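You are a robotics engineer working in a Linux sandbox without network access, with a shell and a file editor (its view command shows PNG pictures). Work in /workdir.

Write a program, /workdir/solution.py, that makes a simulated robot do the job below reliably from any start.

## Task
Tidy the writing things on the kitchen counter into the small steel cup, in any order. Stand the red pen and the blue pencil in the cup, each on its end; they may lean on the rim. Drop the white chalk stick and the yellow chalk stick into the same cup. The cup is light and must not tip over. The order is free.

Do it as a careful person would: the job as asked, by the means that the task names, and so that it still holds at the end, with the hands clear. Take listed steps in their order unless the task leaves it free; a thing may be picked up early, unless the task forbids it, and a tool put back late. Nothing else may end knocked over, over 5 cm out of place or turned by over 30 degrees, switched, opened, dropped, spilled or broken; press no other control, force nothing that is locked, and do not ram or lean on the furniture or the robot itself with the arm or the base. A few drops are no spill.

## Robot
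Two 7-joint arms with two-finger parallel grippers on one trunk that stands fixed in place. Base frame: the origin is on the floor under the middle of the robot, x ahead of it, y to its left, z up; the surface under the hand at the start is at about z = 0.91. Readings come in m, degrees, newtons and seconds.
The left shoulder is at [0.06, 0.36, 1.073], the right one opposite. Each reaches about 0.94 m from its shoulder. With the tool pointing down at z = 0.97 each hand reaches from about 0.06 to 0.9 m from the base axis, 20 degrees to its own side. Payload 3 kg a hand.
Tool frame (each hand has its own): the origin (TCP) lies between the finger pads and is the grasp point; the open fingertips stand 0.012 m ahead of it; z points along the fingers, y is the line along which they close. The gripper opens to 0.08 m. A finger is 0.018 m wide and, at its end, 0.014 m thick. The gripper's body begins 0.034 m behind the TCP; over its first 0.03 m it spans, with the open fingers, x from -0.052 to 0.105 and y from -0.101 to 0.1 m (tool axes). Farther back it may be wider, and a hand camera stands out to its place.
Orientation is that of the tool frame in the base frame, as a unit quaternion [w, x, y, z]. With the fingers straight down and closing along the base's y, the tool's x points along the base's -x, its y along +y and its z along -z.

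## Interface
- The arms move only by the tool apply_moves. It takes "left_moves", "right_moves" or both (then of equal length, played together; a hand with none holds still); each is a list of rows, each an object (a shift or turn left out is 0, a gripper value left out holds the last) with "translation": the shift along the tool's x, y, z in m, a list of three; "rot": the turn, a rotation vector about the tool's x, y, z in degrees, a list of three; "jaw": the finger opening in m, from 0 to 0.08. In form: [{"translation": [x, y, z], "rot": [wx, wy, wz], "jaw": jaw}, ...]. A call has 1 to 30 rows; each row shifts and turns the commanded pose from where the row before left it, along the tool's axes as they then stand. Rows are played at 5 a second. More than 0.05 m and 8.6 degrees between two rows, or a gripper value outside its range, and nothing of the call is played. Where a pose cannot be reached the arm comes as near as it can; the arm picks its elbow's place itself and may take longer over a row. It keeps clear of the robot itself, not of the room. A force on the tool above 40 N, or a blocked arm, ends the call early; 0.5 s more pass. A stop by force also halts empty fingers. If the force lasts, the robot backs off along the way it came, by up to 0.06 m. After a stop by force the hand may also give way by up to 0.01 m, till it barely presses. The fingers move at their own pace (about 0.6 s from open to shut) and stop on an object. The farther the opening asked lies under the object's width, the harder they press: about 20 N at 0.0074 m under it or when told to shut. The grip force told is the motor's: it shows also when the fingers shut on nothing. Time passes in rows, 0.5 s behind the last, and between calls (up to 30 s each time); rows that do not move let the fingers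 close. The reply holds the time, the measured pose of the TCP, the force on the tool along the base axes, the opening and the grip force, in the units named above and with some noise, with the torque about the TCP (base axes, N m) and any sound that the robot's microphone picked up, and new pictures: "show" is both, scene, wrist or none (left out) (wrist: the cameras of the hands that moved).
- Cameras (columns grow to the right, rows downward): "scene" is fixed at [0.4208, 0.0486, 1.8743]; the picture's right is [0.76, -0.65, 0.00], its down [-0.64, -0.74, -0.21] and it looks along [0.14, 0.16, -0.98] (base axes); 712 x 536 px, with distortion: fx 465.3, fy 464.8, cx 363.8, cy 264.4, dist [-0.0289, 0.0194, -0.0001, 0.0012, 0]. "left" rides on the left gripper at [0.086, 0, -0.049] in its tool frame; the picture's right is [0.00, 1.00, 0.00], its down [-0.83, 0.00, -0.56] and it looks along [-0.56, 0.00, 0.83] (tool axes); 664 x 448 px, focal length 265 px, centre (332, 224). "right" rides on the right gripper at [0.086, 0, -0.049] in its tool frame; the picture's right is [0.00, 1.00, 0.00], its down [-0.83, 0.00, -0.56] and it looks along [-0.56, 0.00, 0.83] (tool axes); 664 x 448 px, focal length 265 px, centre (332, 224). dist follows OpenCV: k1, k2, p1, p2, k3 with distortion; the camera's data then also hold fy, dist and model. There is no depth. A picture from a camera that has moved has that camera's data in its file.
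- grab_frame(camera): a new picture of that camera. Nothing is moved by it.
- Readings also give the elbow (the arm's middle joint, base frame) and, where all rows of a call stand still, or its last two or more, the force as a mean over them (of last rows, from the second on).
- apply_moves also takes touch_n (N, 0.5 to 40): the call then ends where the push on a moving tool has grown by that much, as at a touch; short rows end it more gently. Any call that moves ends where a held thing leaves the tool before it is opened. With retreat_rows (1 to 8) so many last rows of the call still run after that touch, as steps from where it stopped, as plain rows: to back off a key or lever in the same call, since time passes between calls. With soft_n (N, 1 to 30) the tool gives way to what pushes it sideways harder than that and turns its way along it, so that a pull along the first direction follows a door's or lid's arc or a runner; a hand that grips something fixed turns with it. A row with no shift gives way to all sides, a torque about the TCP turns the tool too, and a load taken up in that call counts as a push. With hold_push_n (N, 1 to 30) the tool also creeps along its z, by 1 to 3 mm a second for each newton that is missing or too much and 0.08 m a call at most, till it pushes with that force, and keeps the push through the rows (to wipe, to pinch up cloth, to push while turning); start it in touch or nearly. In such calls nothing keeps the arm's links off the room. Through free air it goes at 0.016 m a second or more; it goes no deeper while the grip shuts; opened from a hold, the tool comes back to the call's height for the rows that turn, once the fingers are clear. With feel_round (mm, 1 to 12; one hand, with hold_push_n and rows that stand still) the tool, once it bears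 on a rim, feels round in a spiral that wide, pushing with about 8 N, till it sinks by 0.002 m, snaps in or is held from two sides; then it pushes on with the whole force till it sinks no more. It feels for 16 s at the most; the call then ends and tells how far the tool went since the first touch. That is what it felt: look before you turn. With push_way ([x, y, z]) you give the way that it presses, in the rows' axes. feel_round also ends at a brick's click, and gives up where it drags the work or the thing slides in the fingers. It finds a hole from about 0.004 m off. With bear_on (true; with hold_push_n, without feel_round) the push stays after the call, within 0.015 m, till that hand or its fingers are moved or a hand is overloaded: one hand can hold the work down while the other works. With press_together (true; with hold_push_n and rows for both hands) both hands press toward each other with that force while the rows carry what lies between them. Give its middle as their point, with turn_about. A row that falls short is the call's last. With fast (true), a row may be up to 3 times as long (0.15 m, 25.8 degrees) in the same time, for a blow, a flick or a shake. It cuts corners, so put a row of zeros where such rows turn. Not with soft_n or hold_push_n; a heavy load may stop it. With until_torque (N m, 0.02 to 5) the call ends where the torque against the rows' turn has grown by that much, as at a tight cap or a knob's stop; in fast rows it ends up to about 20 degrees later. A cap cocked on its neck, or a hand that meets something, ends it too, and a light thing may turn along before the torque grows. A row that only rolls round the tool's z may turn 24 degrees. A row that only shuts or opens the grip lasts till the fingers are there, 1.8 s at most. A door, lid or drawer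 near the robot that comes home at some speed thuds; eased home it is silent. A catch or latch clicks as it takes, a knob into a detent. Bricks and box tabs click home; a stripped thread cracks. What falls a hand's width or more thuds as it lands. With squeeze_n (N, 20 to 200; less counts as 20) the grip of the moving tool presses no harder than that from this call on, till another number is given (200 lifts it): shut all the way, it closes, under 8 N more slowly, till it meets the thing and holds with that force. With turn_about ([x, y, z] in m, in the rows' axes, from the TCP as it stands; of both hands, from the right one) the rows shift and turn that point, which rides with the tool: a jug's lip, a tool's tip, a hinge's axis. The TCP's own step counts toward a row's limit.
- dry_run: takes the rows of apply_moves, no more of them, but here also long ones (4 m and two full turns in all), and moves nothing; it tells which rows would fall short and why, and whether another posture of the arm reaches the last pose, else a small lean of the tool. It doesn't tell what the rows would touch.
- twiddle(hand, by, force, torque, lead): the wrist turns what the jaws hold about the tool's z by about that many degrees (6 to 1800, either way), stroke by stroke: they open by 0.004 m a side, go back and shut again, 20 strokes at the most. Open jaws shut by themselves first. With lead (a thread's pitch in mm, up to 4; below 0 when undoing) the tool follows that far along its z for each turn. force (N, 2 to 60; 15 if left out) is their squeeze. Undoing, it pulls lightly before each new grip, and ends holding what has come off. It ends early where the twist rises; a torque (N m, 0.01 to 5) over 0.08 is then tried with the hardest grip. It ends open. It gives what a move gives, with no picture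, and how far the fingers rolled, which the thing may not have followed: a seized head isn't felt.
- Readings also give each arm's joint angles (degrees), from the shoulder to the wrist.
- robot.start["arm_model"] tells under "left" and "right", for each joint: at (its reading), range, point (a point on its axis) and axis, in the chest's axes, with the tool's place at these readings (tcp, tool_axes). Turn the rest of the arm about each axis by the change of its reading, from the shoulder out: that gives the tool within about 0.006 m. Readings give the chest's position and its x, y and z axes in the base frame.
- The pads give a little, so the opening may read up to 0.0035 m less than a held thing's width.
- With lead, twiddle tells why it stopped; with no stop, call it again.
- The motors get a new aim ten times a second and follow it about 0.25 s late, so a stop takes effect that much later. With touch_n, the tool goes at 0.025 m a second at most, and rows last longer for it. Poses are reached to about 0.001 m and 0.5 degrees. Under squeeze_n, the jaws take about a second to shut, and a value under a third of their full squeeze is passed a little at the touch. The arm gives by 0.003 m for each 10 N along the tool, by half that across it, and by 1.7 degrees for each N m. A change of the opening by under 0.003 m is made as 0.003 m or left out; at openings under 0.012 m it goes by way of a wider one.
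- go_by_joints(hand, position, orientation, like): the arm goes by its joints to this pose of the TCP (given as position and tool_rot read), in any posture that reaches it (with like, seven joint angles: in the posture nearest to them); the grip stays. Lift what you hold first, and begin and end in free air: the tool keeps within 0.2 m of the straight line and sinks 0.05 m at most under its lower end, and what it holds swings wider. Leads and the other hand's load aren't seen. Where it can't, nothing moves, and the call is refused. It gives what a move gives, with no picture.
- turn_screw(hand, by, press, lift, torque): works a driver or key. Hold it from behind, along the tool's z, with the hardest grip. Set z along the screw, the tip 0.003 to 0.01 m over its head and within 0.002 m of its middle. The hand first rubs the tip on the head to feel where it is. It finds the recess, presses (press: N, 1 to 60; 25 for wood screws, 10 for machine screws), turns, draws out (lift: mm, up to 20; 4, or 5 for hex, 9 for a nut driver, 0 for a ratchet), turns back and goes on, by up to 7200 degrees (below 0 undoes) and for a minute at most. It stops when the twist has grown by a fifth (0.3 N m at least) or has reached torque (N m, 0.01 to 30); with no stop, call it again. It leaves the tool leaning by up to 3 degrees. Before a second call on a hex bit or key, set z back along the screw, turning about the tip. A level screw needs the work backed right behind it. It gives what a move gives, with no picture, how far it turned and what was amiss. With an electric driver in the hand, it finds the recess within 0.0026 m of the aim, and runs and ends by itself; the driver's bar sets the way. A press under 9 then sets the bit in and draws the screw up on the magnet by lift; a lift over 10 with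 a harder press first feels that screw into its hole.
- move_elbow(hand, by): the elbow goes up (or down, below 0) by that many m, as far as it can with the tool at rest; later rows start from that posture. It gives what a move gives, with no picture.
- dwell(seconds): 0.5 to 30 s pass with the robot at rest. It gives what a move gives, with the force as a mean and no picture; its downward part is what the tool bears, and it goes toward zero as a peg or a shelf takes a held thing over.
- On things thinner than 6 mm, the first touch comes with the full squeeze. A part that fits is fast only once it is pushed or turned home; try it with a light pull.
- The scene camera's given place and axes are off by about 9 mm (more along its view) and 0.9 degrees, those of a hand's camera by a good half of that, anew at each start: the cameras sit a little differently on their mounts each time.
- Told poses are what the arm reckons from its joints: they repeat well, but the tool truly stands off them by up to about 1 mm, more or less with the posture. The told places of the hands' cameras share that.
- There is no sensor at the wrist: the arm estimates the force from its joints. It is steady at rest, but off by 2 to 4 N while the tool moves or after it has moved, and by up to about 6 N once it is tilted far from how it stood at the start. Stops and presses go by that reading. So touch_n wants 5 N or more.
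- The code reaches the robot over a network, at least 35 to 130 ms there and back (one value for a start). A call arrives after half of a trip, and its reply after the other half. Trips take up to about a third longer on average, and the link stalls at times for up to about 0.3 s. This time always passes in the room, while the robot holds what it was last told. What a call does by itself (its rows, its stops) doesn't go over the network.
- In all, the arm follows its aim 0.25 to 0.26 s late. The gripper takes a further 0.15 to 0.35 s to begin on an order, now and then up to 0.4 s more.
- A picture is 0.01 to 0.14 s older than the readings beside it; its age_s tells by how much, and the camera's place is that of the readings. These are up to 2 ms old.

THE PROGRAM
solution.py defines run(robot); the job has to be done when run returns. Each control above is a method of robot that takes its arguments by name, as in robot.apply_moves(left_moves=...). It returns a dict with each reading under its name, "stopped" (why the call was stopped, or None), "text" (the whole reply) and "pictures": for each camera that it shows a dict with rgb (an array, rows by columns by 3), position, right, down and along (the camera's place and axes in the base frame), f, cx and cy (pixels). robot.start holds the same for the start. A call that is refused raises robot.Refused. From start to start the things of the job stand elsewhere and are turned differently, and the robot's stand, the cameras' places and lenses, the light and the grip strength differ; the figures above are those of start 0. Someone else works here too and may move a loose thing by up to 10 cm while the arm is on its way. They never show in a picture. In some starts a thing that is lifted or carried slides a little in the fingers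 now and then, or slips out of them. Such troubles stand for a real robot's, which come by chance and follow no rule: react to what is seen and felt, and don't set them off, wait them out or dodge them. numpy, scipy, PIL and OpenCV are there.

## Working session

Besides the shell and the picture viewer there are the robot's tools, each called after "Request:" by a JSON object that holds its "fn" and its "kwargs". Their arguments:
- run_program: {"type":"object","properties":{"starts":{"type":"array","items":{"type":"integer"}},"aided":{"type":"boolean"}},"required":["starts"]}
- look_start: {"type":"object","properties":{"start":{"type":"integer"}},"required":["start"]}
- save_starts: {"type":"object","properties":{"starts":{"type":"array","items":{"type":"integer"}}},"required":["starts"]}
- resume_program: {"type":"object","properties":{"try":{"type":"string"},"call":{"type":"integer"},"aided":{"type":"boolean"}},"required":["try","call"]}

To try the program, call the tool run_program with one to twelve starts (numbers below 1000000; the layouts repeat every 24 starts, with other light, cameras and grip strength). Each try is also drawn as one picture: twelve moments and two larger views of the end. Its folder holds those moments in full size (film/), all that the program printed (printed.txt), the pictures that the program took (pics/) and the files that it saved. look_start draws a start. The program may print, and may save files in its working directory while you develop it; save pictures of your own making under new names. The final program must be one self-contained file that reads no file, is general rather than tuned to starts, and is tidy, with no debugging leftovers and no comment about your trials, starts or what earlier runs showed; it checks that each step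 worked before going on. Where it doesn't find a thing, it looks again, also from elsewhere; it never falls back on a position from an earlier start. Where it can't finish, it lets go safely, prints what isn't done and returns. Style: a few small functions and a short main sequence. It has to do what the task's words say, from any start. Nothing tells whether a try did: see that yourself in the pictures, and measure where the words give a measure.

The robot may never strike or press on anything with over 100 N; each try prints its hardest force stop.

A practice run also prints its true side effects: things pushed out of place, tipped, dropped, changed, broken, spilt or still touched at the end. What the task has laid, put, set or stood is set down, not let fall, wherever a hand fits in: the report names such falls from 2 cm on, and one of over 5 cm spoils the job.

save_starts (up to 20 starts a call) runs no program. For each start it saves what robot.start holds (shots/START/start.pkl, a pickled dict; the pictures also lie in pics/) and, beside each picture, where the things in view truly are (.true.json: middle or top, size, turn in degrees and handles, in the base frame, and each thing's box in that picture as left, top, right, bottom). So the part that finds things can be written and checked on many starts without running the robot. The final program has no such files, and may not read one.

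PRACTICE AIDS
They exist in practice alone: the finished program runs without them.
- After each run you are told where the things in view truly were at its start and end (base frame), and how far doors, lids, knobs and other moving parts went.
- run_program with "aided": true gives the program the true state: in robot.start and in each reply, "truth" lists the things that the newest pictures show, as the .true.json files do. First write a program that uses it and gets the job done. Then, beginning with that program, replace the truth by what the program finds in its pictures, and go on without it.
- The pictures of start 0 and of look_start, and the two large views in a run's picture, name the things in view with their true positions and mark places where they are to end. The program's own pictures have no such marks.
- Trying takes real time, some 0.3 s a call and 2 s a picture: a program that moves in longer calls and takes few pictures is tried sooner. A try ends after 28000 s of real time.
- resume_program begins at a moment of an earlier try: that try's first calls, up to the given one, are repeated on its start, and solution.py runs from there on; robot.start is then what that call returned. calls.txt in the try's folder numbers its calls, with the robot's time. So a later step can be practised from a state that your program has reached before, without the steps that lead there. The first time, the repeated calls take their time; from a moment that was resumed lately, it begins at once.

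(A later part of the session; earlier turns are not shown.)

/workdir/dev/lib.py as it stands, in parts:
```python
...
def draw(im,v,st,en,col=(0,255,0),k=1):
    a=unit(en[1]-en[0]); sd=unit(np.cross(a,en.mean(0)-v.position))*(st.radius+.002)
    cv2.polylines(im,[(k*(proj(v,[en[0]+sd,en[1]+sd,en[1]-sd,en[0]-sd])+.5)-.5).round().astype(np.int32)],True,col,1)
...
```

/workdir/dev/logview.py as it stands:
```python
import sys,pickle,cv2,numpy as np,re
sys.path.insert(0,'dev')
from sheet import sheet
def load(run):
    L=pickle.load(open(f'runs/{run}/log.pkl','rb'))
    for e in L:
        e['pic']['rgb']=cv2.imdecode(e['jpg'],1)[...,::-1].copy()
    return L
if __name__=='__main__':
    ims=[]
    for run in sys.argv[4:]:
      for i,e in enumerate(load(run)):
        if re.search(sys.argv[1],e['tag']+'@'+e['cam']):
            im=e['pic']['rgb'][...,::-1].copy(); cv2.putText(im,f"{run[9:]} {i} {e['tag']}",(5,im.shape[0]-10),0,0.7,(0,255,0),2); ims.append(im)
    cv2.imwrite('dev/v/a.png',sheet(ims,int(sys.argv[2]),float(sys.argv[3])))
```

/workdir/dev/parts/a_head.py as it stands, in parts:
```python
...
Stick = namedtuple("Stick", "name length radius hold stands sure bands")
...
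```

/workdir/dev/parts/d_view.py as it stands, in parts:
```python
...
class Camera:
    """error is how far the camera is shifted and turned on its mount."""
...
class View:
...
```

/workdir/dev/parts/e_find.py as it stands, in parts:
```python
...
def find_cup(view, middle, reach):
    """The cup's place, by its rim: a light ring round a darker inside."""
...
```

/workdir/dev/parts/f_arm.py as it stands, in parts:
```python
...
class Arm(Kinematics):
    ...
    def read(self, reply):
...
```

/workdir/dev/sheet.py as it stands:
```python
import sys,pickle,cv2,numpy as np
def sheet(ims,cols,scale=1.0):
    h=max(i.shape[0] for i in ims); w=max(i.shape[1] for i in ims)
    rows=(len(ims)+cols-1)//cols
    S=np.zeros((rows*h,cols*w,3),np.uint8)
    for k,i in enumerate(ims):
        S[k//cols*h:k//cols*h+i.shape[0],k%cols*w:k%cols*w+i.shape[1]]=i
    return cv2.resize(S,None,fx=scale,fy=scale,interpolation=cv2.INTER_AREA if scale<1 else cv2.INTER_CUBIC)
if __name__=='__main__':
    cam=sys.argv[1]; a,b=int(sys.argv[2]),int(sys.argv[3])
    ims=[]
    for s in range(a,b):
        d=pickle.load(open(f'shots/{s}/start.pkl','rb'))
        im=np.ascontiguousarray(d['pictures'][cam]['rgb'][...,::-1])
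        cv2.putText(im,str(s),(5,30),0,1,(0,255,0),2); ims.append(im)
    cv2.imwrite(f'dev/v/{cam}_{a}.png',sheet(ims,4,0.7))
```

```bash
cd /workdir; ls runs/013_start113 runs/013_start113/pics | head -60; cat runs/013_start110/notes.txt | cut -c1-200 | grep -v travel | tail -75
```

```text
runs/013_start113:
calls.txt
film
film.png
log.pkl
notes.txt
pics
printed.txt
solution.py

runs/013_start113/pics:
000_left.json
000_left.png
000_right.json
000_right.png
000_scene.json
000_scene.png
007_scene.json
007_scene.png
011_left.json
011_left.png
013_left.json
013_left.png
016_left.json
016_left.png
021_right.json
021_right.png
024_right.json
024_right.png
026_right.json
026_right.png
029_scene.json
029_scene.png
034_left.json
034_left.png
037_left.json
037_left.png
050_scene.json
050_scene.png
054_right.json
054_right.png
058_right.json
058_right.png
063_right.json
063_right.png
067_right.json
067_right.png
073_scene.json
073_scene.png
077_left.json
077_left.png
081_left.json
081_left.png
088_scene.json
088_scene.png
092_left.json
092_left.png
095_left.json
095_left.png
100_left.json
[21 t=175] SETBACK the left arm stopped short: stopped in row 3 (left hand): the force on the tool changed by as much as was asked; the commanded pose now lies on the row's line, as far along as the t
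[21 t=181] follow left err [ 0.6 -0.4 -0.9] 0.1 w 0.0308 ([-0.8, -0.7, -0.1], 0.1) [ -8. -45. -14. 128. -10.  96. -19.]
[22 t=181] cup [0.5302 0.1397 0.    ]
[22 t=181] lying blue pencil 0.15 [0.6299 0.1822 0.914 ] 7.0
[22 t=181] standing blue pencil 0.79 [[-34.0, 5.0, 3.0], [81.0, 13.0, 134.0]]
[22 t=181] lying red pen 0.74 [0.7011 0.1596 0.915 ] -48.0
[22 t=181] lying yellow chalk 0.89 [0.4314 0.0972 0.915 ] 140.0
[22 t=181] lying white chalk 0.88 [0.5422 0.2802 0.915 ] 89.0
[22 t=181] MOVE red pen left (25, 0, 0.105) 0.7 
[22 t=196] follow left err [ 0.  -0.6  0.4] 0.3 w 0.0229 ([0.0, -1.0, 0.7], 0.0) [ 18.  49.   9.  49. -17. 105. -24.]
[23 t=196] hover 0.68 [-0.1 -1.4  0. ]
[23 t=198] follow left err [-0.3  0.6 -0.4] 0.2 w 0.0229 ([0.7, 0.2, 0.2], 0.2) [ 18.  56.   9.  50. -17.  98. -23.]
[23 t=199] follow left err [-0.1  0.4  0.3] 0.2 w 0.0229 ([0.0, -1.1, 1.0], 0.1) [ 18.  56.   9.  51. -17.  96. -23.]
[24 t=199] still red pen 0.58 [1.4 3.3]
[24 t=201] shut 0.0084 ([-0.1, -1.0, 1.0], 22.2) [-0.1  0.3  0.4]
[24 t=202] follow left err [ 0.  -0.6 -0.3] 0.3 w 0.0084 ([1.1, 0.1, -0.1], 22.4) [ 18.  56.   8.  48. -17. 100. -23.]
[24 t=202] placing 0.36 foot [-12. -16.   4.] rise [ 0.2  -0.05  0.98]
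[24 t=207] follow left err [-0.5 -0.4  0.3] 0.2 w 0.0084 ([0.0, -2.3, -1.1], 22.3) [ -16.  -18.   26.  140.   81.   55. -100.]
[25 t=207] held 0.51 [[-1.0, 1.0, 0.0], [1.0, -1.0, -4.0]] cup 0.52 [ 0.1 -1.9  0. ] centre [0.5331 0.1532 1.0808]
[25 t=209] follow left err [-0.  -0.1  0.2] 0.2 w 0.0084 ([-1.0, -1.0, 0.0], 22.4) [-14. -13.  29. 136.  82.  50. -99.]
[25 t=213] follow left err [-0.2  0.2 -0.8] 0.6 w 0.0084 ([0.6, -1.7, 0.0], 22.2) [ -13.   -7.   30.  142.   93.   45. -114.]
[26 t=216] follow left err [ 0.5 -0.5 -0.5] 0.0 w 0.0222 ([-0.9, -0.8, -0.2], 0.0) [ -16.  -23.   21.  147.   81.   59. -104.]
[26 t=221] follow left err [0.7 0.4 1.3] 0.4 w 0.0222 ([-0.6, 0.4, -0.5], 0.0) [-53. -45.  13. 128.   9.  96. -43.]
[27 t=221] cup [0.531  0.1395 0.    ]
[27 t=221] lying blue pencil 0.06 [ 0.6519 -0.3064  0.914 ] 2.0
[27 t=221] standing blue pencil 0.71 [[-34.0, 4.0, 3.0], [79.0, 17.0, 136.0]]
[27 t=221] lying red pen 0.25 [0.3931 0.0788 0.915 ] 89.0
[27 t=221] standing red pen 0.5 [[-32.0, -11.0, 3.0], [59.0, 14.0, 109.0]]
[27 t=221] lying yellow chalk 0.89 [0.4314 0.0973 0.915 ] 139.0
[27 t=221] lying white chalk 0.89 [0.5422 0.2801 0.915 ] 89.0
[27 t=221] MOVE yellow chalk right (39, -40, np.float64(0.05513961437212625)) 2.7 
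[27 t=238] follow right err [-0.3 -0.1 -0.8] 0.2 w 0.0418 ([-3.5, -1.1, 0.6], 0.0) [-61. -15. 101. 126.  69.  50.  76.]
[28 t=238] hover 0.96 [ 0.5 -0.6  0. ]
[28 t=240] follow right err [-0.3  0.3 -0.4] 0.1 w 0.0418 ([-2.5, -1.1, 1.3], 0.1) [-75. -27. 115. 127.  85.  54.  64.]
[28 t=241] follow right err [-0.2  0.1  0.7] 0.1 w 0.0418 ([-2.4, -0.7, 0.2], 0.1) [-76. -29. 116. 126.  87.  54.  62.]
[29 t=241] still yellow chalk 0.92 [0.3 0.4]
[29 t=245] shut 0.0099 ([-2.7, 0.1, 2.8], 18.7) [-0.2  0.1  0.9]
[29 t=246] follow right err [ 0.3 -0.7 -0.2] 0.2 w 0.0099 ([-2.8, -1.5, 0.5], 18.6) [-74. -25. 114. 127.  83.  53.  65.]
[29 t=246] placing 1.87 foot [ -6. -19.  55.] rise [0.1  0.24 0.97]
[29 t=255] follow right err [-0.7  0.6 -0.8] 0.2 w 0.0099 ([-2.6, -1.2, 0.0], 18.3) [-66. -18. 107. 120.  62.  33. -67.]
[30 t=255] held 0.8 [[0.0, 1.0, 1.0], [0.0, -1.0, 1.0]] cup 0.52 [-0.4 -0.3  0. ] centre [0.5168 0.1021 1.0445]
[30 t=256] follow right err [0.1 0.2 0.6] 0.4 w 0.0099 ([-1.9, -1.5, -0.8], 18.5) [-75. -26. 114. 112.  66.  37. -66.]
[30 t=258] follow right err [-0.4 -0.1 -0.1] 0.2 w 0.0099 ([-2.0, 0.1, -1.1], 18.6) [-76. -27. 117. 115.  72.  34. -72.]
[31 t=262] follow right err [ 1.1  0.3 -0.2] 0.3 w 0.0218 ([-2.9, -0.4, -0.5], 0.1) [-38. -13.  78. 124.  51.  34. -60.]
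[31 t=268] follow right err [ 0.3 -1.1 -1.2] 0.3 w 0.0218 ([-0.9, -0.2, -0.8], 0.1) [-52. -45.  12. 128.   9.  96. -43.]
[32 t=268] cup [0.5307 0.1395 0.    ]
[32 t=268] lying blue pencil 0.06 [ 0.6539 -0.3072  0.914 ] 2.0
[32 t=268] standing blue pencil 0.73 [[-10.0, 12.0, 3.0], [77.0, 14.0, 155.0]]
[32 t=268] lying red pen 0.25 [0.3931 0.0786 0.915 ] 89.0
[32 t=268] standing red pen 0.45 [[-18.0, -1.0, 3.0], [53.0, 7.0, 126.0]]
[32 t=268] lying yellow chalk 0.08 [ 0.3928 -0.1304  0.915 ] -88.0
[32 t=268] lying white chalk 0.88 [0.5424 0.2802 0.915 ] 89.0
[32 t=268] MOVE white chalk left (39, 0, 0.06) 0.4 
[32 t=280] follow left err [ 0.9  1.9 -0.1] 0.2 w 0.0222 ([0.0, -1.2, -1.5], 0.1) [-62.  -6.  55. 132.  48.  68.  56.]
[33 t=280] hover 1.0 [-0.6 -2.2  0. ]
[33 t=282] follow left err [-0.1 -0.8 -0.1] 0.2 w 0.0222 ([-0.2, -0.7, 0.9], 0.1) [-62.   9.  58. 136.  42.  51.  55.]
[33 t=283] follow left err [ 0.5 -0.2  0.4] 0.1 w 0.0222 ([1.5, -0.1, 0.3], 0.1) [-61.  12.  57. 137.  40.  48.  55.]
[34 t=283] still white chalk 0.87 [0.9 0.7]
[34 t=285] shut 0.0099 ([1.7, -0.1, 0.5], 18.8) [ 0.5 -0.2  0.4]
[34 t=286] follow left err [-0.2  0.1 -0.1] 0.0 w 0.0099 ([1.5, -1.1, -0.9], 18.4) [-62.   7.  58. 136.  43.  53.  55.]
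[34 t=286] placing 1.53 foot [ -9. -19.  35.] rise [0.25 0.07 0.97]
[34 t=291] follow left err [-0.4 -0.7 -1. ] 0.3 w 0.0099 ([-1.1, 0.7, -1.3], 18.4) [-32. -37.  66. 145.  13.  27.  40.]
[35 t=291] held 0.69 [[-0.0, -1.0, 0.0], [-0.0, 0.0, 0.0]] cup 0.67 [-0.3 -0.2  0. ] centre [0.5064 0.1161 1.0452]
[35 t=293] follow left err [0.6 0.5 0.2] 0.2 w 0.0099 ([-2.2, -0.4, -0.8], 18.7) [-42. -32.  71. 141.  10.  24.  40.]
[35 t=296] follow left err [-0.3  0.6  0.2] 0.3 w 0.0099 ([-1.8, -1.6, -0.4], 18.7) [-46. -31.  80. 146.  10.  16.  44.]
[36 t=299] follow left err [ 0.4 -1.   0.1] 0.0 w 0.0218 ([-2.9, -1.5, -1.3], 0.0) [-22. -42.  58. 147.  14.  34.  41.]
[36 t=305] follow left err [-0.6  0.3 -0.5] 0.3 w 0.0218 ([0.3, 1.0, -0.3], 0.1) [-19. -44.  -8. 128.  -6.  96. -25.]
[37 t=305] cup [0.5309 0.1391 0.    ]
[37 t=305] lying blue pencil 0.06 [ 0.6519 -0.3077  0.914 ] 2.0
[37 t=305] standing blue pencil 0.76 [[-7.0, 19.0, 3.0], [70.0, 23.0, 160.0]]
[37 t=305] lying red pen 0.25 [0.3931 0.0792 0.915 ] 89.0
[37 t=305] standing red pen 0.46 [[-33.0, -4.0, 3.0], [57.0, 24.0, 109.0]]
[37 t=305] lying yellow chalk 0.07 [0.3926 0.0613 0.915 ] -92.0
[37 t=305] lying white chalk 0.35 [ 0.667  -0.3068  0.915 ] -175.0
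[37 t=305] cpu 58.693848748
```

```bash
cd /workdir; /usr/bin/env python3 - <<'E'
from PIL import Image
r='runs/013_start113/pics/'
fs=['029_scene.png','034_left.png','037_left.png','050_scene.png']
ims=[Image.open(r+f).convert('RGB') for f in fs]
W=712;H=536
o=Image.new('RGB',(2*W,2*H))
for i,im in enumerate(ims): o.paste(im,((i%2)*W,(i//2)*H))
o.save('dev/v/a.png')
E
sed -n 28,52p runs/013_start113/calls.txt | cut -c1-160; cat runs/013_start113/printed.txt; ls runs/013_start113/film; grep -n -B12 -A3 "STOP" runs/013_start110/notes.txt | cut -c1-420
```

```text
28 70.3 s grab_frame
29 71.7 s apply_moves
30 72.8 s apply_moves
31 76.7 s apply_moves
32 77.8 s apply_moves
33 79.4 s apply_moves
34 80.8 s apply_moves
35 82.3 s apply_moves
36 89.0 s apply_moves
37 90.0 s apply_moves
38 90.0 s grab_frame
39 97.6 s apply_moves
40 102.5 s apply_moves
41 102.5 s grab_frame
42 104.4 s apply_moves
43 105.9 s apply_moves
44 106.0 s grab_frame
45 107.6 s apply_moves
46 108.8 s apply_moves
47 114.0 s apply_moves
48 114.1 s grab_frame
49 115.6 s apply_moves
50 120.0 s apply_moves
51 120.1 s grab_frame
52 121.3 s apply_moves
Looking again: the stick slipped out of the left hand.
The pen, the pencil and both chalk sticks are in the cup.
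00_0s.png
01_13s.png
02_40s.png
03_62s.png
04_89s.png
05_104s.png
06_131s.png
07_160s.png
08_199s.png
09_228s.png
10_272s.png
11_290s.png
82-[18 t=147] still red pen 0.8 [1.6 1.5]
83-[18 t=150] shut 0.0079 ([1.4, -2.1, -0.5], 24.5) [ 0.1 -0.4  0. ]
84-[18 t=151] follow left err [-0.1  0.2  0.4] 0.0 w 0.0079 ([0.6, -1.3, 0.4], 24.3) [ 15.  57.  16.  47. -22. 100. -21.]
85-[18 t=151] placing 0.85 foot [ -2. -18.   4.] rise [0.21 0.02 0.98]
86-[18 t=151] travel [ 2  4  6  8 10 12 14 14 14 13 12 11  9  7  6  4  2  0  0] gap 22 to [ 15. -20.   7. 145.  90.  25. -93.]
87-[18 t=156] follow left err [0.9 0.2 1.1] 0.3 w 0.0079 ([-1.9, -0.6, -0.7], 24.3) [-20. -26.  37. 145.  96.  38. -92.]
88-[19 t=156] held 0.44 [[-0.0, 1.0, 7.0], [7.0, -1.0, -12.0]] cup 0.43 [-0.1 -1.1  0. ] centre [0.5334 0.1561 1.0794]
89-[19 t=156] placing 1.02 foot [ -3. -18.   4.] rise [0.22 0.03 0.98]
90-[19 t=156] travel [0 0 0 0 0 0 0] gap 27 to [  12.  -20.    8.  146.  108.   29. -110.]
91-[19 t=159] follow left err [ 0.3 -1.  -0.2] 0.3 w 0.0079 ([-1.3, -2.7, -0.3], 24.0) [ -19.  -26.   36.  147.  110.   40. -105.]
92-[20 t=159] held 0.52 [[-0.0, 0.0, -0.0], [-0.0, -0.0, -0.0]] cup 0.05 [ 6.6 -9.4  0. ] centre [0.5374 0.1525 1.079 ]
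93-[21 t=160] follow left err [0.1 0.3 0.5] 0.3 w 0.0079 ([-0.3, -2.7, 0.6], 24.3) [ -20.  -18.   40.  140.  113.   34. -108.]
94:[21 t=162] STOP stopped in row 3 (left hand): the force on the tool changed by as much as was asked; the commanded pose now lies on the row's line, as far along as the tool got t: 162.1 left_position: [0.5609, 0.1344, 1.096] left_tool_rot: [0.476, 0.276, 0.792, -0.264] left_wrist_force: [-0.8, -1.8, 0.7] left_ft_torque: [0.23, 0.32, 0.19] left_width: 0.0079 left_grasp_force: 24.5 left_joint angles: [-20.3, -16.7, 
95-[21 t=162] follow left err [15.5  2.7 70.9] 0.4 w 0.0079 ([-0.8, -1.8, 0.7], 24.5) [ -20.  -17.   41.  141.  116.   34. -112.]
96-[21 t=163] follow left err [ 0.3 -0.6 -0.1] 0.2 w 0.0079 ([-1.1, -1.8, -0.6], 24.5) [ -20.  -18.   40.  140.  113.   34. -108.]
97-[21 t=163] travel [0 1 2 2 4 6 8 8 8 7 5 3 2 2 2 2 1 1 1 0] gap 20 to [ 25.  50.  -4.  46.  -8. 105. -27.]
```

View /workdir/dev/v/a.png

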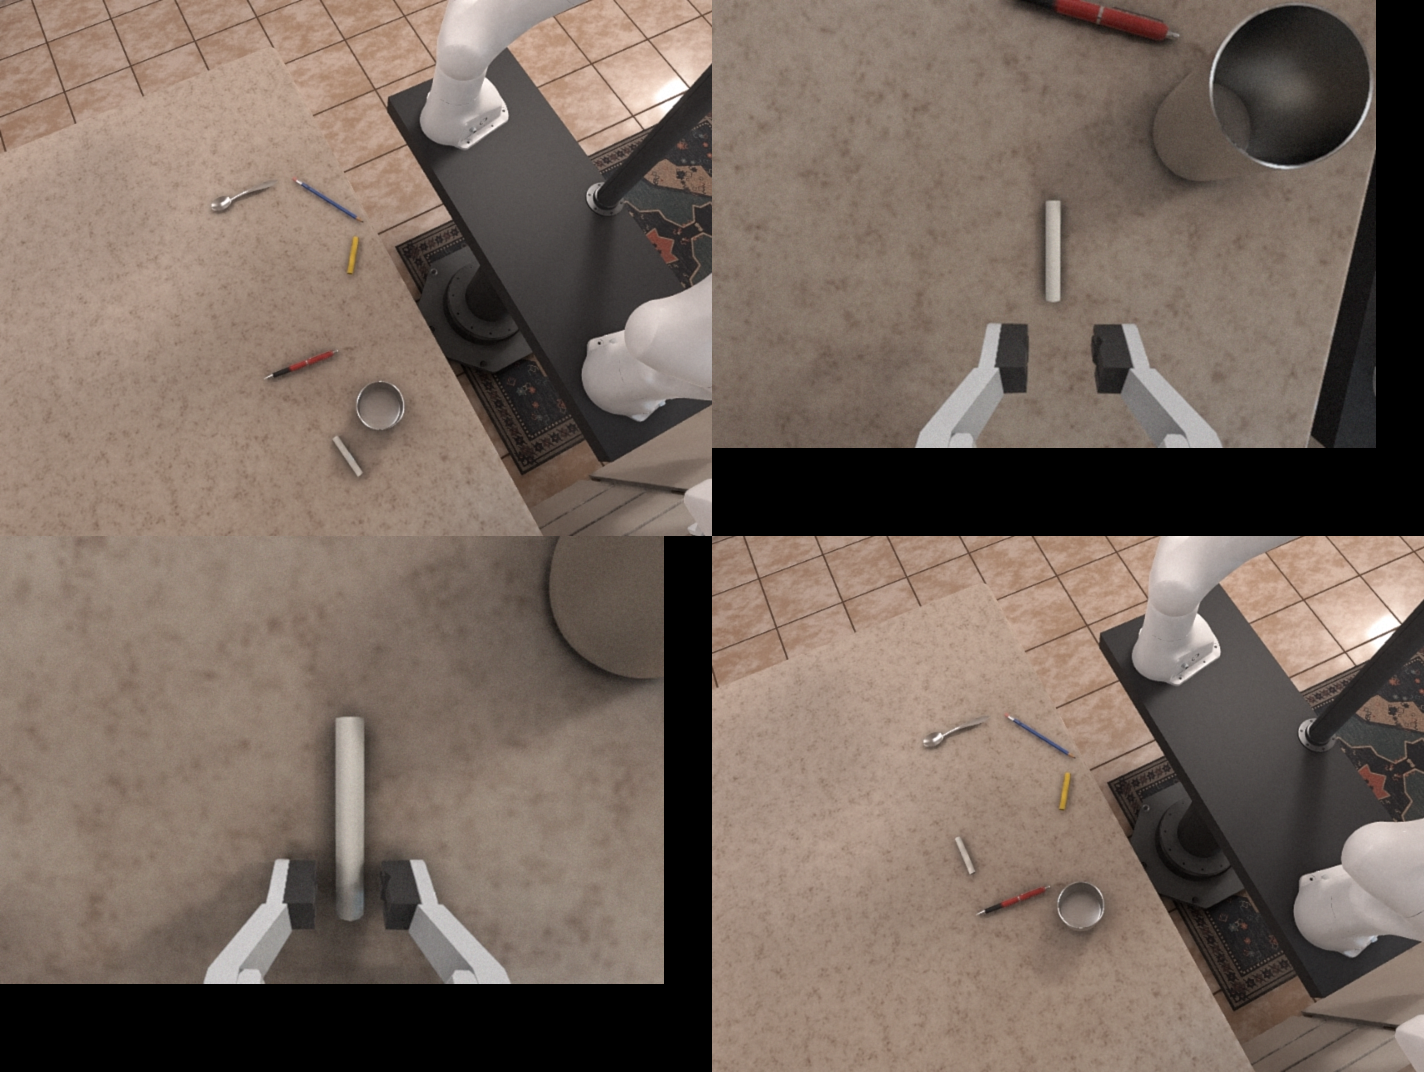

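```bash
cd /workdir; cat dev/lib.py; cat dev/build.sh; cat > dev/t_113.py <<'E'
exec(open('/workdir/dev/lib.py').read())
import pickle,sys
LOG=pickle.load(open('/workdir/runs/013_start113/log.pkl','rb'))
errs={}
for e in LOG:
    if 'errors' in e['extra']: errs.update(e['extra']['errors'])
for i,e in enumerate(LOG[7:12],7):
    pic=dict(e['pic']); pic['rgb']=cv2.imdecode(e['jpg'],1)[...,::-1]
    c=Camera(None,e['cam']); c.error=errs[e['cam']]
    m=find_cup(View(pic,c),np.array([0.54,0.17,0]),0.12)
    print(i,e['tag'],e['cam'],e['state']['t'],round(m.score,2),m.place.round(4))
E
python3 dev/t_113.py; python3 dev/logview.py 'red pen:(lookout|in)' 3 1 013_start110
```

```text
import sys,glob,pickle,time
sys.path.insert(0,'/workdir/dev')
for f in sorted(glob.glob('/workdir/dev/parts/[a-y]_*.py')): exec(compile(open(f).read(),f,'exec'))
from logview import load
from sheet import sheet
np.set_printoptions(precision=1,suppress=True,linewidth=220)
def note(*a): pass
ERR=pickle.load(open('/workdir/dev/errors.pkl','rb'))
def img(view,pts):
    import copy; v=copy.copy(view); v.tints=view.picture['rgb'].astype(np.float32)
    return np.nan_to_num(v.colours(pts)).clip(0,255).astype(np.uint8)[...,::-1].copy()
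def tdir(t):
    return level(t['yaw']+(90 if 'chalk' in t['name'] else 0))
KEY={'blue pencil':'pencil','red pen':'pen','white chalk':'chalk stick','yellow chalk':'chalk stick'}
BY={s.name:s for s in STICKS}
def proj(v,P):
    x,y,z=((np.asarray(P)-v.position)@v.axes).T; p=v.picture; x,y=x/z,y/z; k=p.get('dist',[0]*5); r=x*x+y*y; g=1+r*(k[0]+r*k[1])
    return np.c_[p['cx']+p['f']*x*g,p['cy']+p.get('fy',p['f'])*y*g]
def draw(im,v,st,en,col=(0,255,0),k=1):
    a=unit(en[1]-en[0]); sd=unit(np.cross(a,en.mean(0)-v.position))*(st.radius+.002)
    cv2.polylines(im,[(k*(proj(v,[en[0]+sd,en[1]+sd,en[1]-sd,en[0]-sd])+.5)-.5).round().astype(np.int32)],True,col,1)
def nearest(truth,name,at):
    c=[t for t in truth if t['name']==name and 'centre' in t]
    return min(c,key=lambda t:np.linalg.norm(np.array(t['centre'])-at)) if c else None
TAG=['']
#!/bin/sh
# build.sh dev|final
cd /workdir
if [ "$1" = final ]; then cat dev/parts/[a-g]_*.py | grep -v '#dev$' > solution.py; else cat dev/parts/[a-g]_*.py dev/harness.py > solution.py; fi
python3 -c "import ast;ast.parse(open('solution.py').read())"; wc -l solution.py
7 survey scene 49.4 0.71 [0.5 0.2 0. ]
8 white chalk:hover left 66.9 0.82 [0.5 0.1 0. ]
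9 white chalk:down left 70.2 0.26 [0.6 0.2 0. ]
10 survey scene 90.0 0.74 [0.5 0.1 0. ]
11 blue pencil:hover right 102.5 0.0 [0.4 0.1 0. ]
```

View /workdir/dev/v/a.png

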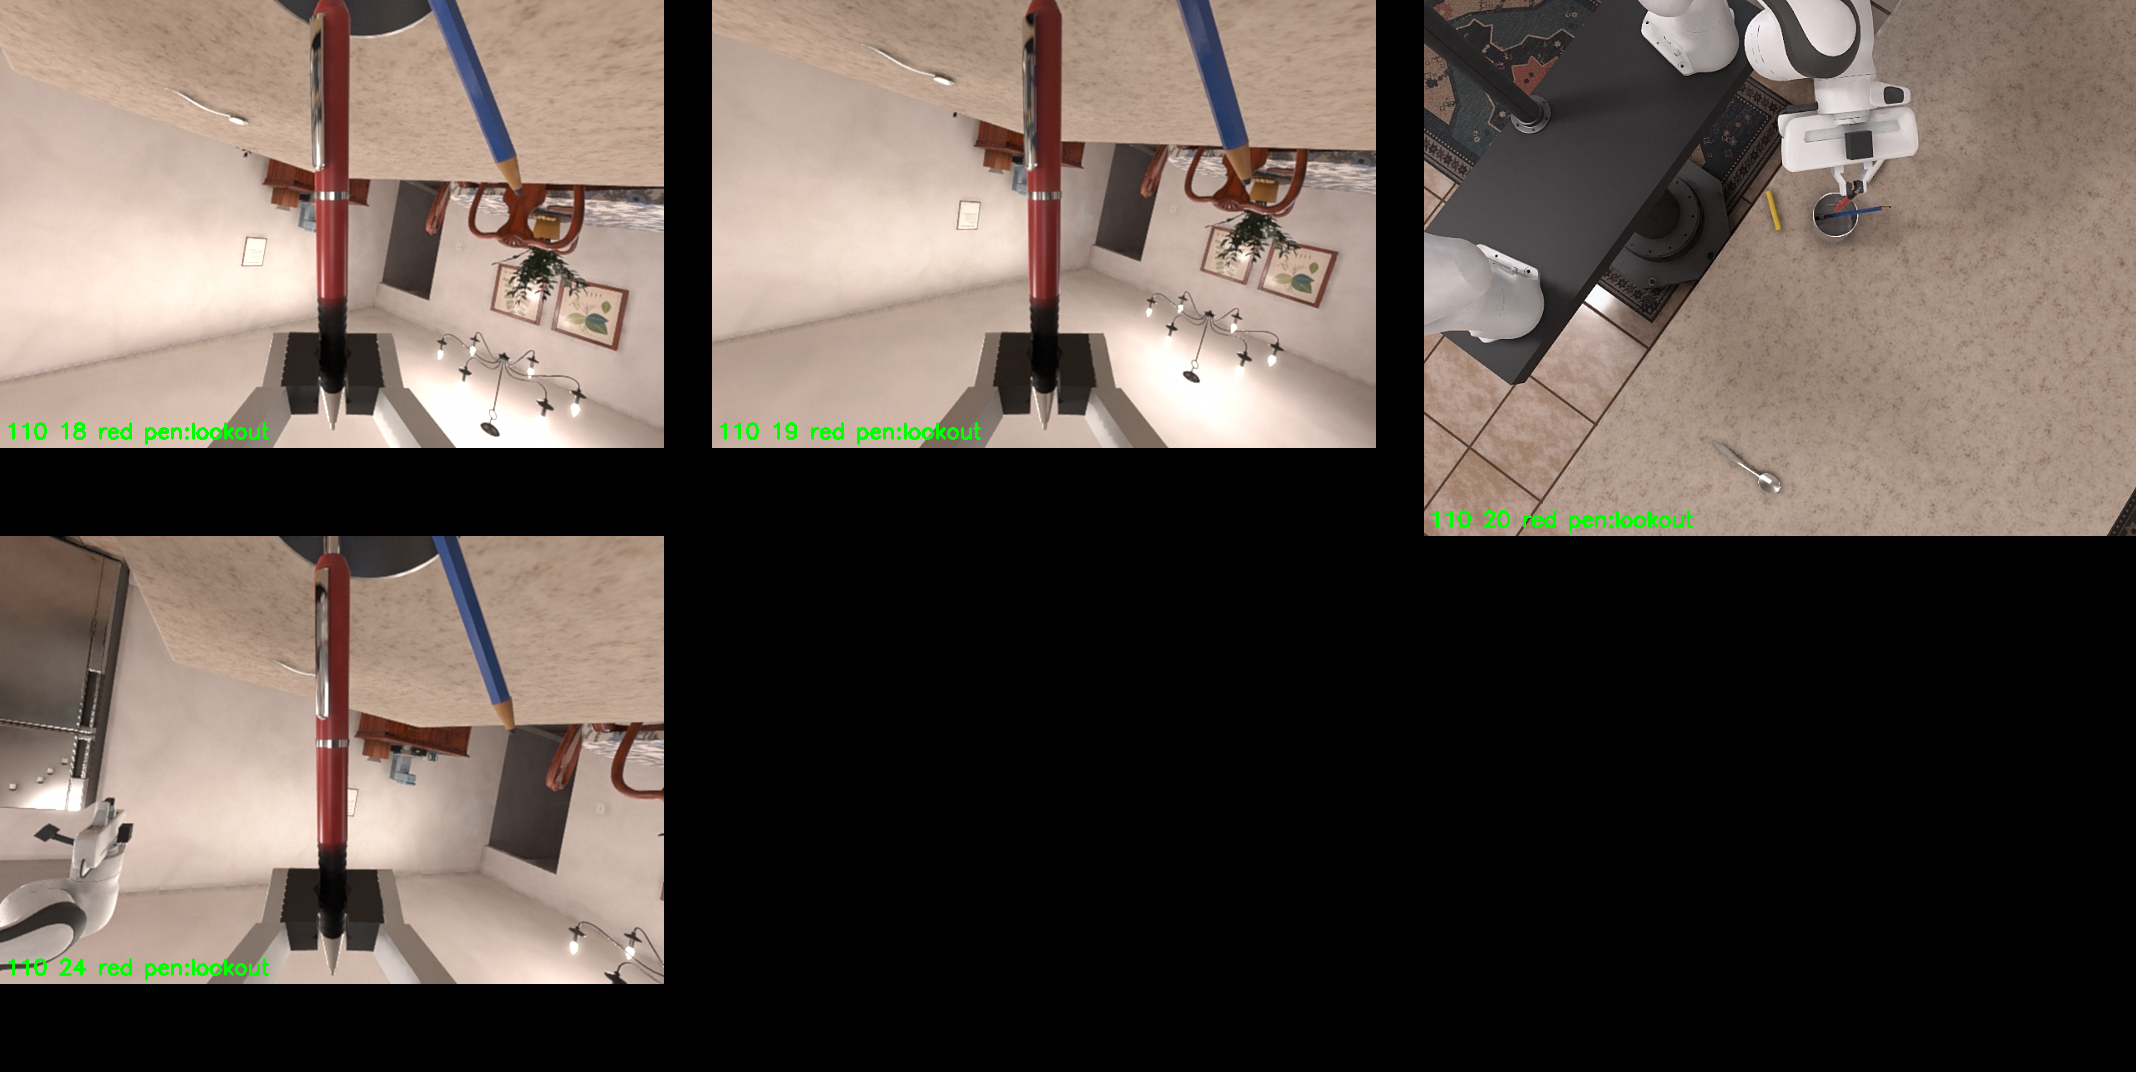

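```bash
cd /workdir; sed -i 's/m.place.round(4))/m.place.round(4).tolist())/' dev/t_113.py; python3 dev/t_113.py; grep -n "\] cup\|standing" runs/013_start110/notes.txt | cut -c1-150; python3 - <<'E'
import pickle,cv2,numpy as np
LOG=pickle.load(open('/workdir/runs/013_start110/log.pkl','rb'))
ims=[]
for i,e in enumerate(LOG):
    if e['cam']=='scene' and 15<=i<=27:
        im=cv2.imdecode(e['jpg'],1)[150:280,350:500]
        im=cv2.resize(im,None,fx=4,fy=4,interpolation=cv2.INTER_CUBIC)
        cv2.putText(im,f"{i} t={e['state']['t']}",(5,20),0,0.6,(0,255,0),2); ims.append(im)
while len(ims)%3: ims.append(0*ims[0])
cv2.imwrite('/workdir/dev/v/a.png',np.vstack([np.hstack(ims[i:i+3]) for i in range(0,len(ims),3)]))
E
```

```text
7 survey scene 49.4 0.71 [0.5424, 0.196, 0.0]
8 white chalk:hover left 66.9 0.82 [0.5335, 0.1367, 0.0]
9 white chalk:down left 70.2 0.26 [0.5978, 0.2184, 0.0]
10 survey scene 90.0 0.74 [0.5329, 0.1348, 0.0]
11 blue pencil:hover right 102.5 0.0 [0.42, 0.05, 0.0]
29:[8 t=48] cup [0.5338 0.1396 0.    ]
45:[11 t=82] cup [0.5337 0.1396 0.    ]
62:[14 t=109] held 0.68 [[0.0, 0.0, 0.0], [-0.0, 1.0, 0.0]] cup 0.73 [0.2 0.2 0. ] centre [0.5381 0.1524 1.0925]
70:[16 t=128] cup [0.5335 0.1399 0.    ]
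72:[16 t=128] standing blue pencil 0.8 [[-30.0, -13.0, 3.0], [67.0, 45.0, 136.0]]
88:[19 t=156] held 0.44 [[-0.0, 1.0, 7.0], [7.0, -1.0, -12.0]] cup 0.43 [-0.1 -1.1  0. ] centre [0.5334 0.1561 1.0794]
92:[20 t=159] held 0.52 [[-0.0, 0.0, -0.0], [-0.0, -0.0, -0.0]] cup 0.05 [ 6.6 -9.4  0. ] centre [0.5374 0.1525 1.079 ]
105:[22 t=181] cup [0.5302 0.1397 0.    ]
107:[22 t=181] standing blue pencil 0.79 [[-34.0, 5.0, 3.0], [81.0, 13.0, 134.0]]
123:[25 t=207] held 0.51 [[-1.0, 1.0, 0.0], [1.0, -1.0, -4.0]] cup 0.52 [ 0.1 -1.9  0. ] centre [0.5331 0.1532 1.0808]
129:[27 t=221] cup [0.531  0.1395 0.    ]
131:[27 t=221] standing blue pencil 0.71 [[-34.0, 4.0, 3.0], [79.0, 17.0, 136.0]]
133:[27 t=221] standing red pen 0.5 [[-32.0, -11.0, 3.0], [59.0, 14.0, 109.0]]
148:[30 t=255] held 0.8 [[0.0, 1.0, 1.0], [0.0, -1.0, 1.0]] cup 0.52 [-0.4 -0.3  0. ] centre [0.5168 0.1021 1.0445]
154:[32 t=268] cup [0.5307 0.1395 0.    ]
156:[32 t=268] standing blue pencil 0.73 [[-10.0, 12.0, 3.0], [77.0, 14.0, 155.0]]
158:[32 t=268] standing red pen 0.45 [[-18.0, -1.0, 3.0], [53.0, 7.0, 126.0]]
173:[35 t=291] held 0.69 [[-0.0, -1.0, 0.0], [-0.0, 0.0, 0.0]] cup 0.67 [-0.3 -0.2  0. ] centre [0.5064 0.1161 1.0452]
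179:[37 t=305] cup [0.5309 0.1391 0.    ]
181:[37 t=305] standing blue pencil 0.76 [[-7.0, 19.0, 3.0], [70.0, 23.0, 160.0]]
183:[37 t=305] standing red pen 0.46 [[-33.0, -4.0, 3.0], [57.0, 24.0, 109.0]]
```

View /workdir/dev/v/a.png

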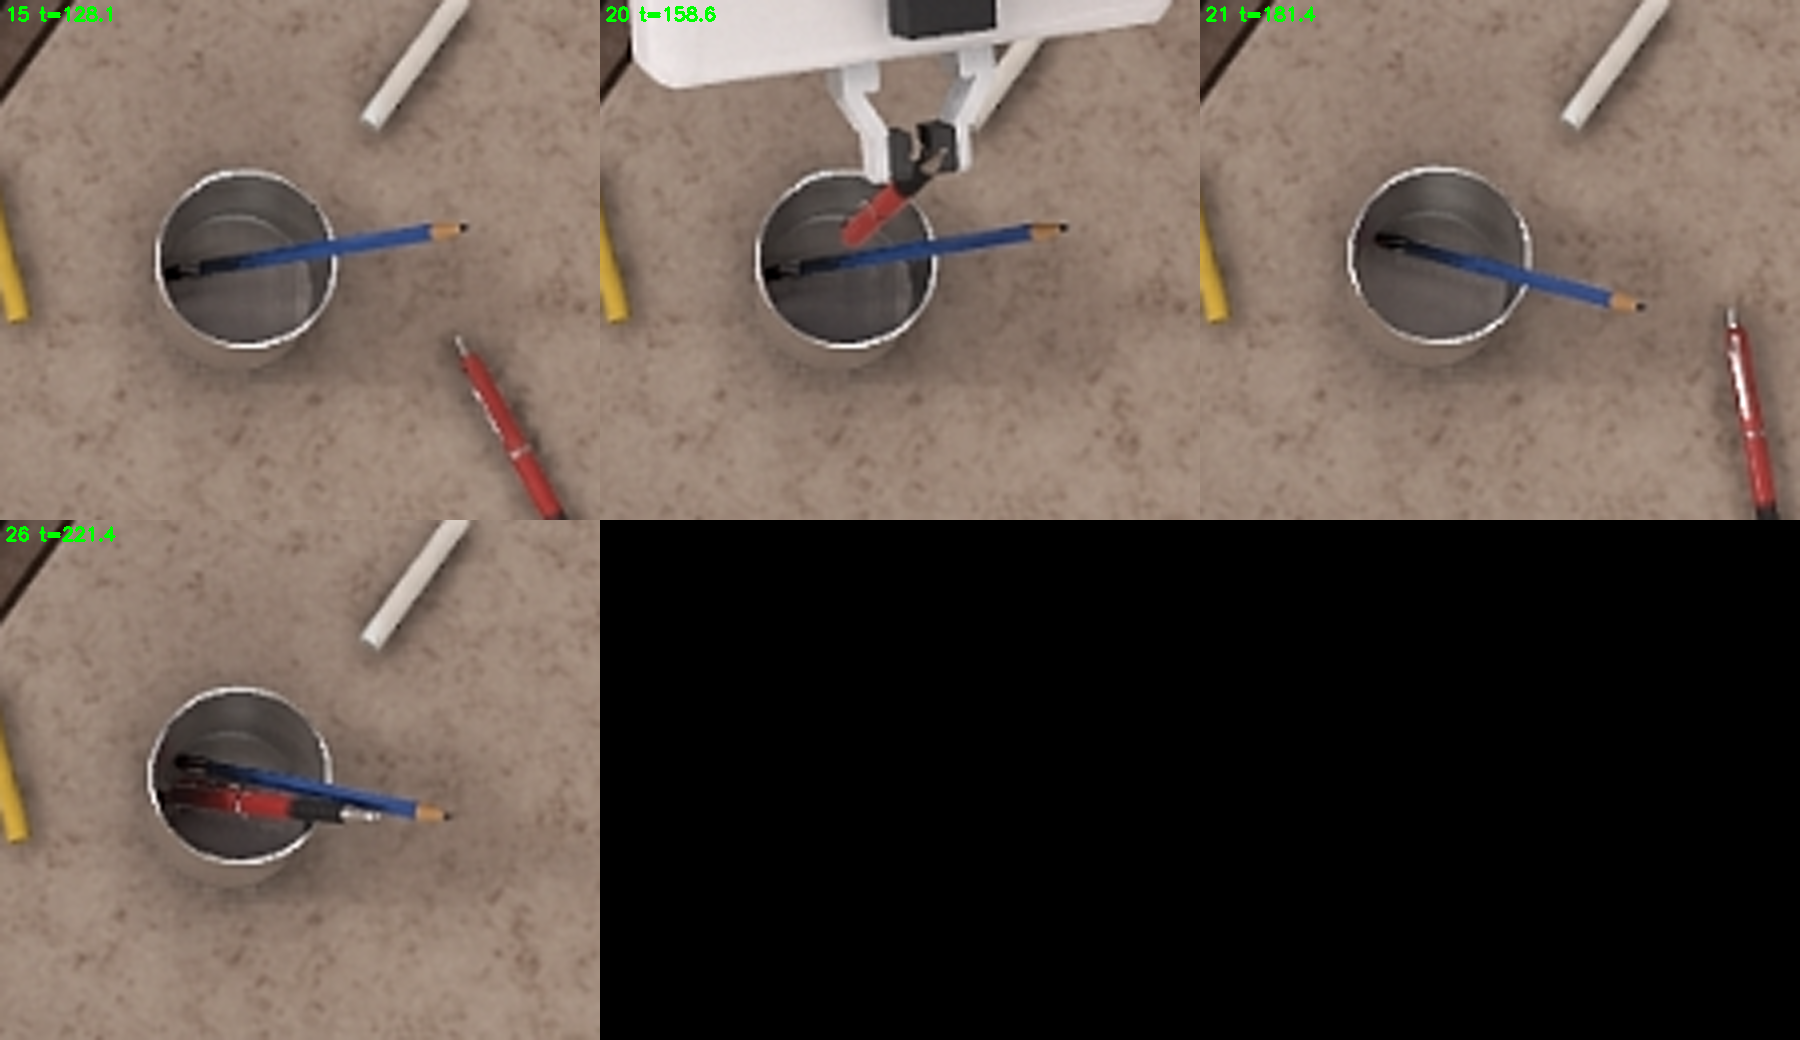

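```bash
cd /workdir; cat dev/logview.py; cat dev/t_held2.py; cat > dev/t_110.py <<'E'
exec(open('/workdir/dev/lib.py').read())
import pickle,sys
LOG=pickle.load(open('/workdir/runs/013_start110/log.pkl','rb'))
errs={}
for e in LOG:
    if 'errors' in e['extra']: errs.update(e['extra']['errors'])
ims=[]
for i in (18,19,20,24):
    e=LOG[i]; pic=dict(e['pic']); pic['rgb']=cv2.imdecode(e['jpg'],1)[...,::-1]
    c=Camera(None,e['cam']); c.error=errs[e['cam']]; v=View(pic,c)
    x=e['extra']; st=Stick(*x['stick']); s=e['state']; sd=x['side']
    w,a,b,cc=s[sd+'_tool_rot']; R=Rotation.from_quat([a,b,cc,w]).as_matrix(); p=np.array(s[sd+'_position'])
    k=4 if i==20 else 1
    im=cv2.resize(pic['rgb'][...,::-1],None,fx=k,fy=k,interpolation=cv2.INTER_CUBIC)
    draw(im,v,st,p+x['held']@R.T,(0,255,0),k); draw(im,v,st,p+x['prior']@R.T,(255,255,0),k)
    print(i,(1000*x['held']).round().tolist(),(1000*x['prior']).round().tolist())
    if k>1: im=im[600:1048,1400:2064]
    ims.append(im)
cv2.imwrite('/workdir/dev/v/a.png',np.vstack([np.hstack(ims[:2]),np.hstack(ims[2:])]))
E
python3 dev/t_110.py
```

```text
import sys,pickle,cv2,numpy as np,re
sys.path.insert(0,'dev')
from sheet import sheet
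def load(run):
    L=pickle.load(open(f'runs/{run}/log.pkl','rb'))
    for e in L:
        e['pic']['rgb']=cv2.imdecode(e['jpg'],1)[...,::-1].copy()
    return L
if __name__=='__main__':
    ims=[]
    for run in sys.argv[4:]:
      for i,e in enumerate(load(run)):
        if re.search(sys.argv[1],e['tag']+'@'+e['cam']):
            im=e['pic']['rgb'][...,::-1].copy(); cv2.putText(im,f"{run[9:]} {i} {e['tag']}",(5,im.shape[0]-10),0,0.7,(0,255,0),2); ims.append(im)
    cv2.imwrite('dev/v/a.png',sheet(ims,int(sys.argv[2]),float(sys.argv[3])))
exec(open('dev/lib.py').read())
def cases(runs):
    for run in runs:
        for i,e in enumerate(load(run)):
            if e['tag'].endswith('lookout') and e['cam']!='scene' and e.get('extra') and e['truth']:
                x=e['extra']; st=Stick(*x['stick']); cam=Camera(None,e['cam']); cam.error=x['errors'][e['cam']]
                w,a,b,c=e['state'][x['side']+'_tool_rot']; axes=Rotation.from_quat([a,b,c,w]).as_matrix(); pos=np.array(e['state'][x['side']+'_position'])
                t=nearest(e['truth'],KEY[st.name],pos+axes@x['held'].mean(0))
                if t: yield dict(run=run,i=i,pic=e['pic'],cam=cam,st=st,held=x['held'],prior=x['prior'],pos=pos,axes=axes,true=(np.array(t['centre'])-pos)@axes,w=e['state'][x['side']+'_width'],cup=x['cup'])
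if __name__=='__main__':
  for c in cases(sys.argv[1:]):
    v=View(c['pic'],c['cam']); m=find_held(v,c['st'],c['prior'],c['pos'],c['axes'])
    rate = outline_score if c['st'].bands[0][3] == WHITE else stick_score
    n=rate(v,c['st'],(c['pos']+c['held']@c['axes'].T)[None])[0]
    a=unit(c['held'][1]-c['held'][0]); B=np.array([a,[0,1,0],np.cross(a,[0,1,0])])
    print(c['run'][9:],c['i'],c['st'].name[:6],c['w'],'true-nom',(1000*B@(c['true']-c['held'].mean(0))).round().astype(int),'fit-true',(1000*B@(m.place.mean(0)-c['true'])).round().astype(int),f'{n:.2f} {m.score:.2f}')
18 [[-36.0, -0.0, -5.0], [93.0, -0.0, 55.0]] [[-36.0, -0.0, -5.0], [93.0, -0.0, 55.0]]
19 [[-36.0, -0.0, -5.0], [93.0, -0.0, 55.0]] [[-36.0, 1.0, 2.0], [100.0, -1.0, 43.0]]
20 [[-36.0, -0.0, -5.0], [93.0, -0.0, 55.0]] [[-36.0, 1.0, 2.0], [100.0, -1.0, 43.0]]
24 [[-36.0, -0.0, -5.0], [93.0, -0.0, 55.0]] [[-36.0, -0.0, -5.0], [93.0, -0.0, 55.0]]
```

View /workdir/dev/v/a.png

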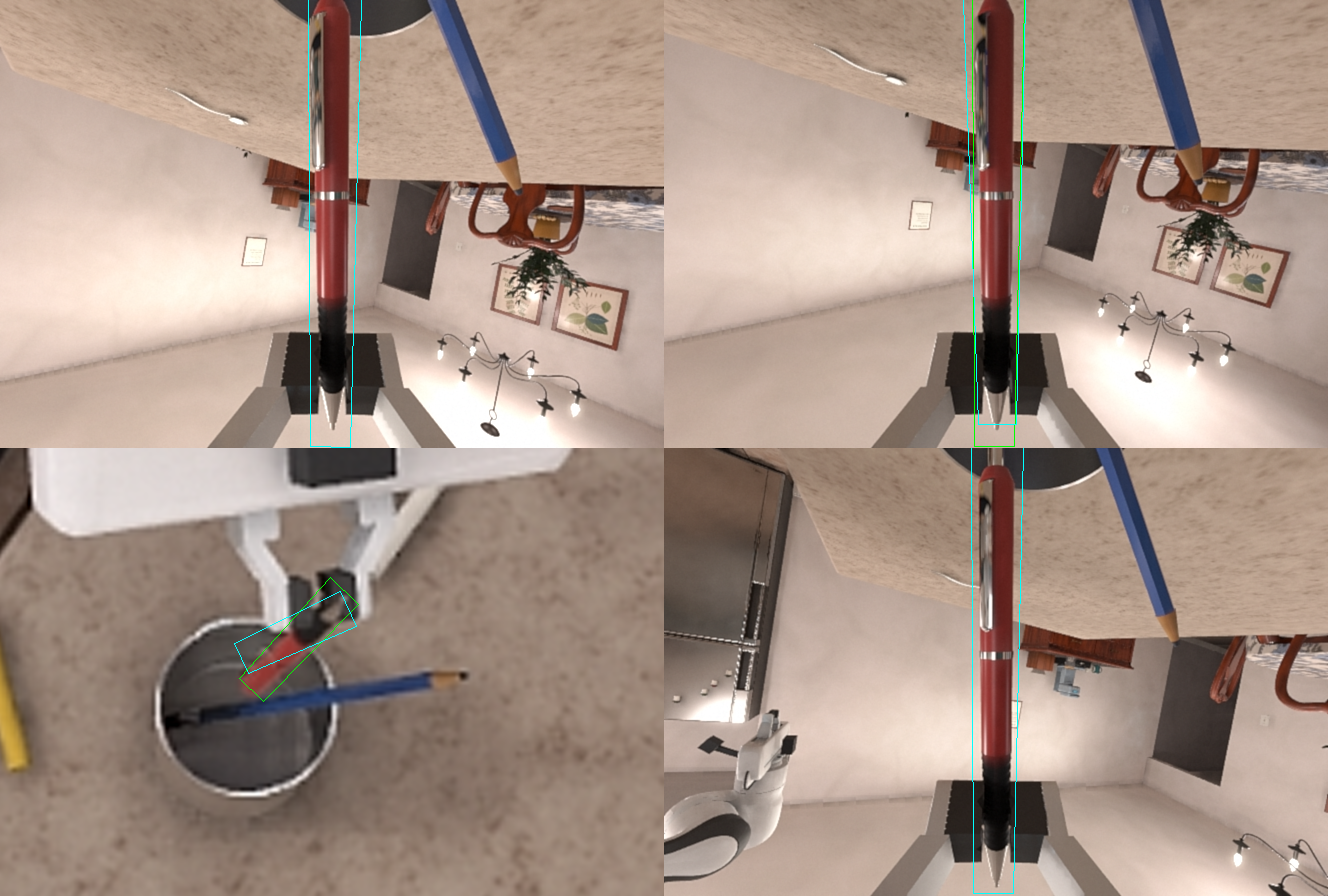

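```bash
cd /workdir; ls runs | cut -c1-3 | sort | uniq -c; timeout 560 python3 dev/t_held2.py $(ls runs | grep -E '^(007|008|009|011|012)_') > /tmp/held.txt; wc -l /tmp/held.txt; python3 - <<'E'
import re
for l in open('/tmp/held.txt'):
    n=[list(map(int,x.split())) for x in re.findall(r'\[([^\]]*)\]',l)]
    if max(map(abs,n[0]))>=3 or max(map(abs,n[1]))>=3: print(l.strip())
E
grep -h "\] held" runs/010*/notes.txt runs/013*/notes.txt | python3 -c "
import sys,re
n=0
for l in sys.stdin:
    n+=1
    v=[float(x) for x in re.findall(r'-?\d+\.\d*',l.split('[[')[1].split(']]')[0])]
    if max(map(abs,v))>=3: print(l[:90])
print(n)"
```

```text
      1 003
      2 004
     12 005
     12 006
      3 007
     10 008
     12 009
     12 010
      3 011
      4 012
     12 013
73 /tmp/held.txt
11 21 red pe 0.0089 true-nom [ 3 -2  2] fit-true [-2  2  0] 0.51 0.62
15 15 red pe 0.0084 true-nom [ 3 -1  1] fit-true [0 2 0] 0.30 0.69
16 18 red pe 0.0084 true-nom [ 1 -2  0] fit-true [0 3 0] 0.62 0.69
16 31 white  0.0097 true-nom [3 0 0] fit-true [-1  0  0] 0.10 0.69
19 13 blue p 0.0057 true-nom [ 1 -3  0] fit-true [-2  2 -2] 0.54 0.56
8 15 red pe 0.0084 true-nom [ 1 -2  1] fit-true [ 1  3 -1] 0.41 0.61
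17 22 red pe 0.0083 true-nom [ 3 -2  1] fit-true [-2  1 -1] 0.53 0.64
16 26 red pe 0.0082 true-nom [ 5 -2  0] fit-true [0 3 0] 0.36 0.56
16 31 white  0.0084 true-nom [ 4 -1  6] fit-true [-3  1 -5] 0.55 0.58
2 17 yellow 0.0099 true-nom [ 3  1 -1] fit-true [-1 -1  2] 0.65 0.73
2 33 white  0.0099 true-nom [3 1 0] fit-true [-1  0  1] -0.16 0.68
5 21 red pe 0.0112 true-nom [-1  0  1] fit-true [ 4 -1  5] 0.46 0.58
5 22 red pe 0.011 true-nom [-1  0  0] fit-true [ 4 -1  6] 0.49 0.65
8 27 red pe 0.0084 true-nom [ 1 -2 -1] fit-true [-1  3  0] 0.57 0.71
[16 t=123] held 0.73 [[1.0, -1.0, 3.0], [1.0, 0.0, 3.0]] cup 0.73 [-0.8  1.2  0. ] centre 
[16 t=125] held 0.64 [[-1.0, 0.0, 2.0], [3.0, 0.0, -6.0]] cup 0.66 [ 0.2 -0.9  0. ] centre
[22 t=179] held 0.71 [[3.0, 0.0, 2.0], [3.0, -1.0, 2.0]] cup 0.69 [-1.3 -0.7  0. ] centre 
[19 t=141] held 0.52 [[-2.0, -0.0, 1.0], [2.0, -0.0, -4.0]] cup 0.56 [-1.   1.8  0. ] cent
[20 t=138] held 0.58 [[-0.0, -1.0, -3.0], [-0.0, -1.0, -3.0]] cup 0.67 [-0.7 -0.2  0. ] ce
[19 t=156] held 0.44 [[-0.0, 1.0, 7.0], [7.0, -1.0, -12.0]] cup 0.43 [-0.1 -1.1  0. ] cent
[25 t=207] held 0.51 [[-1.0, 1.0, 0.0], [1.0, -1.0, -4.0]] cup 0.52 [ 0.1 -1.9  0. ] centr
99
```

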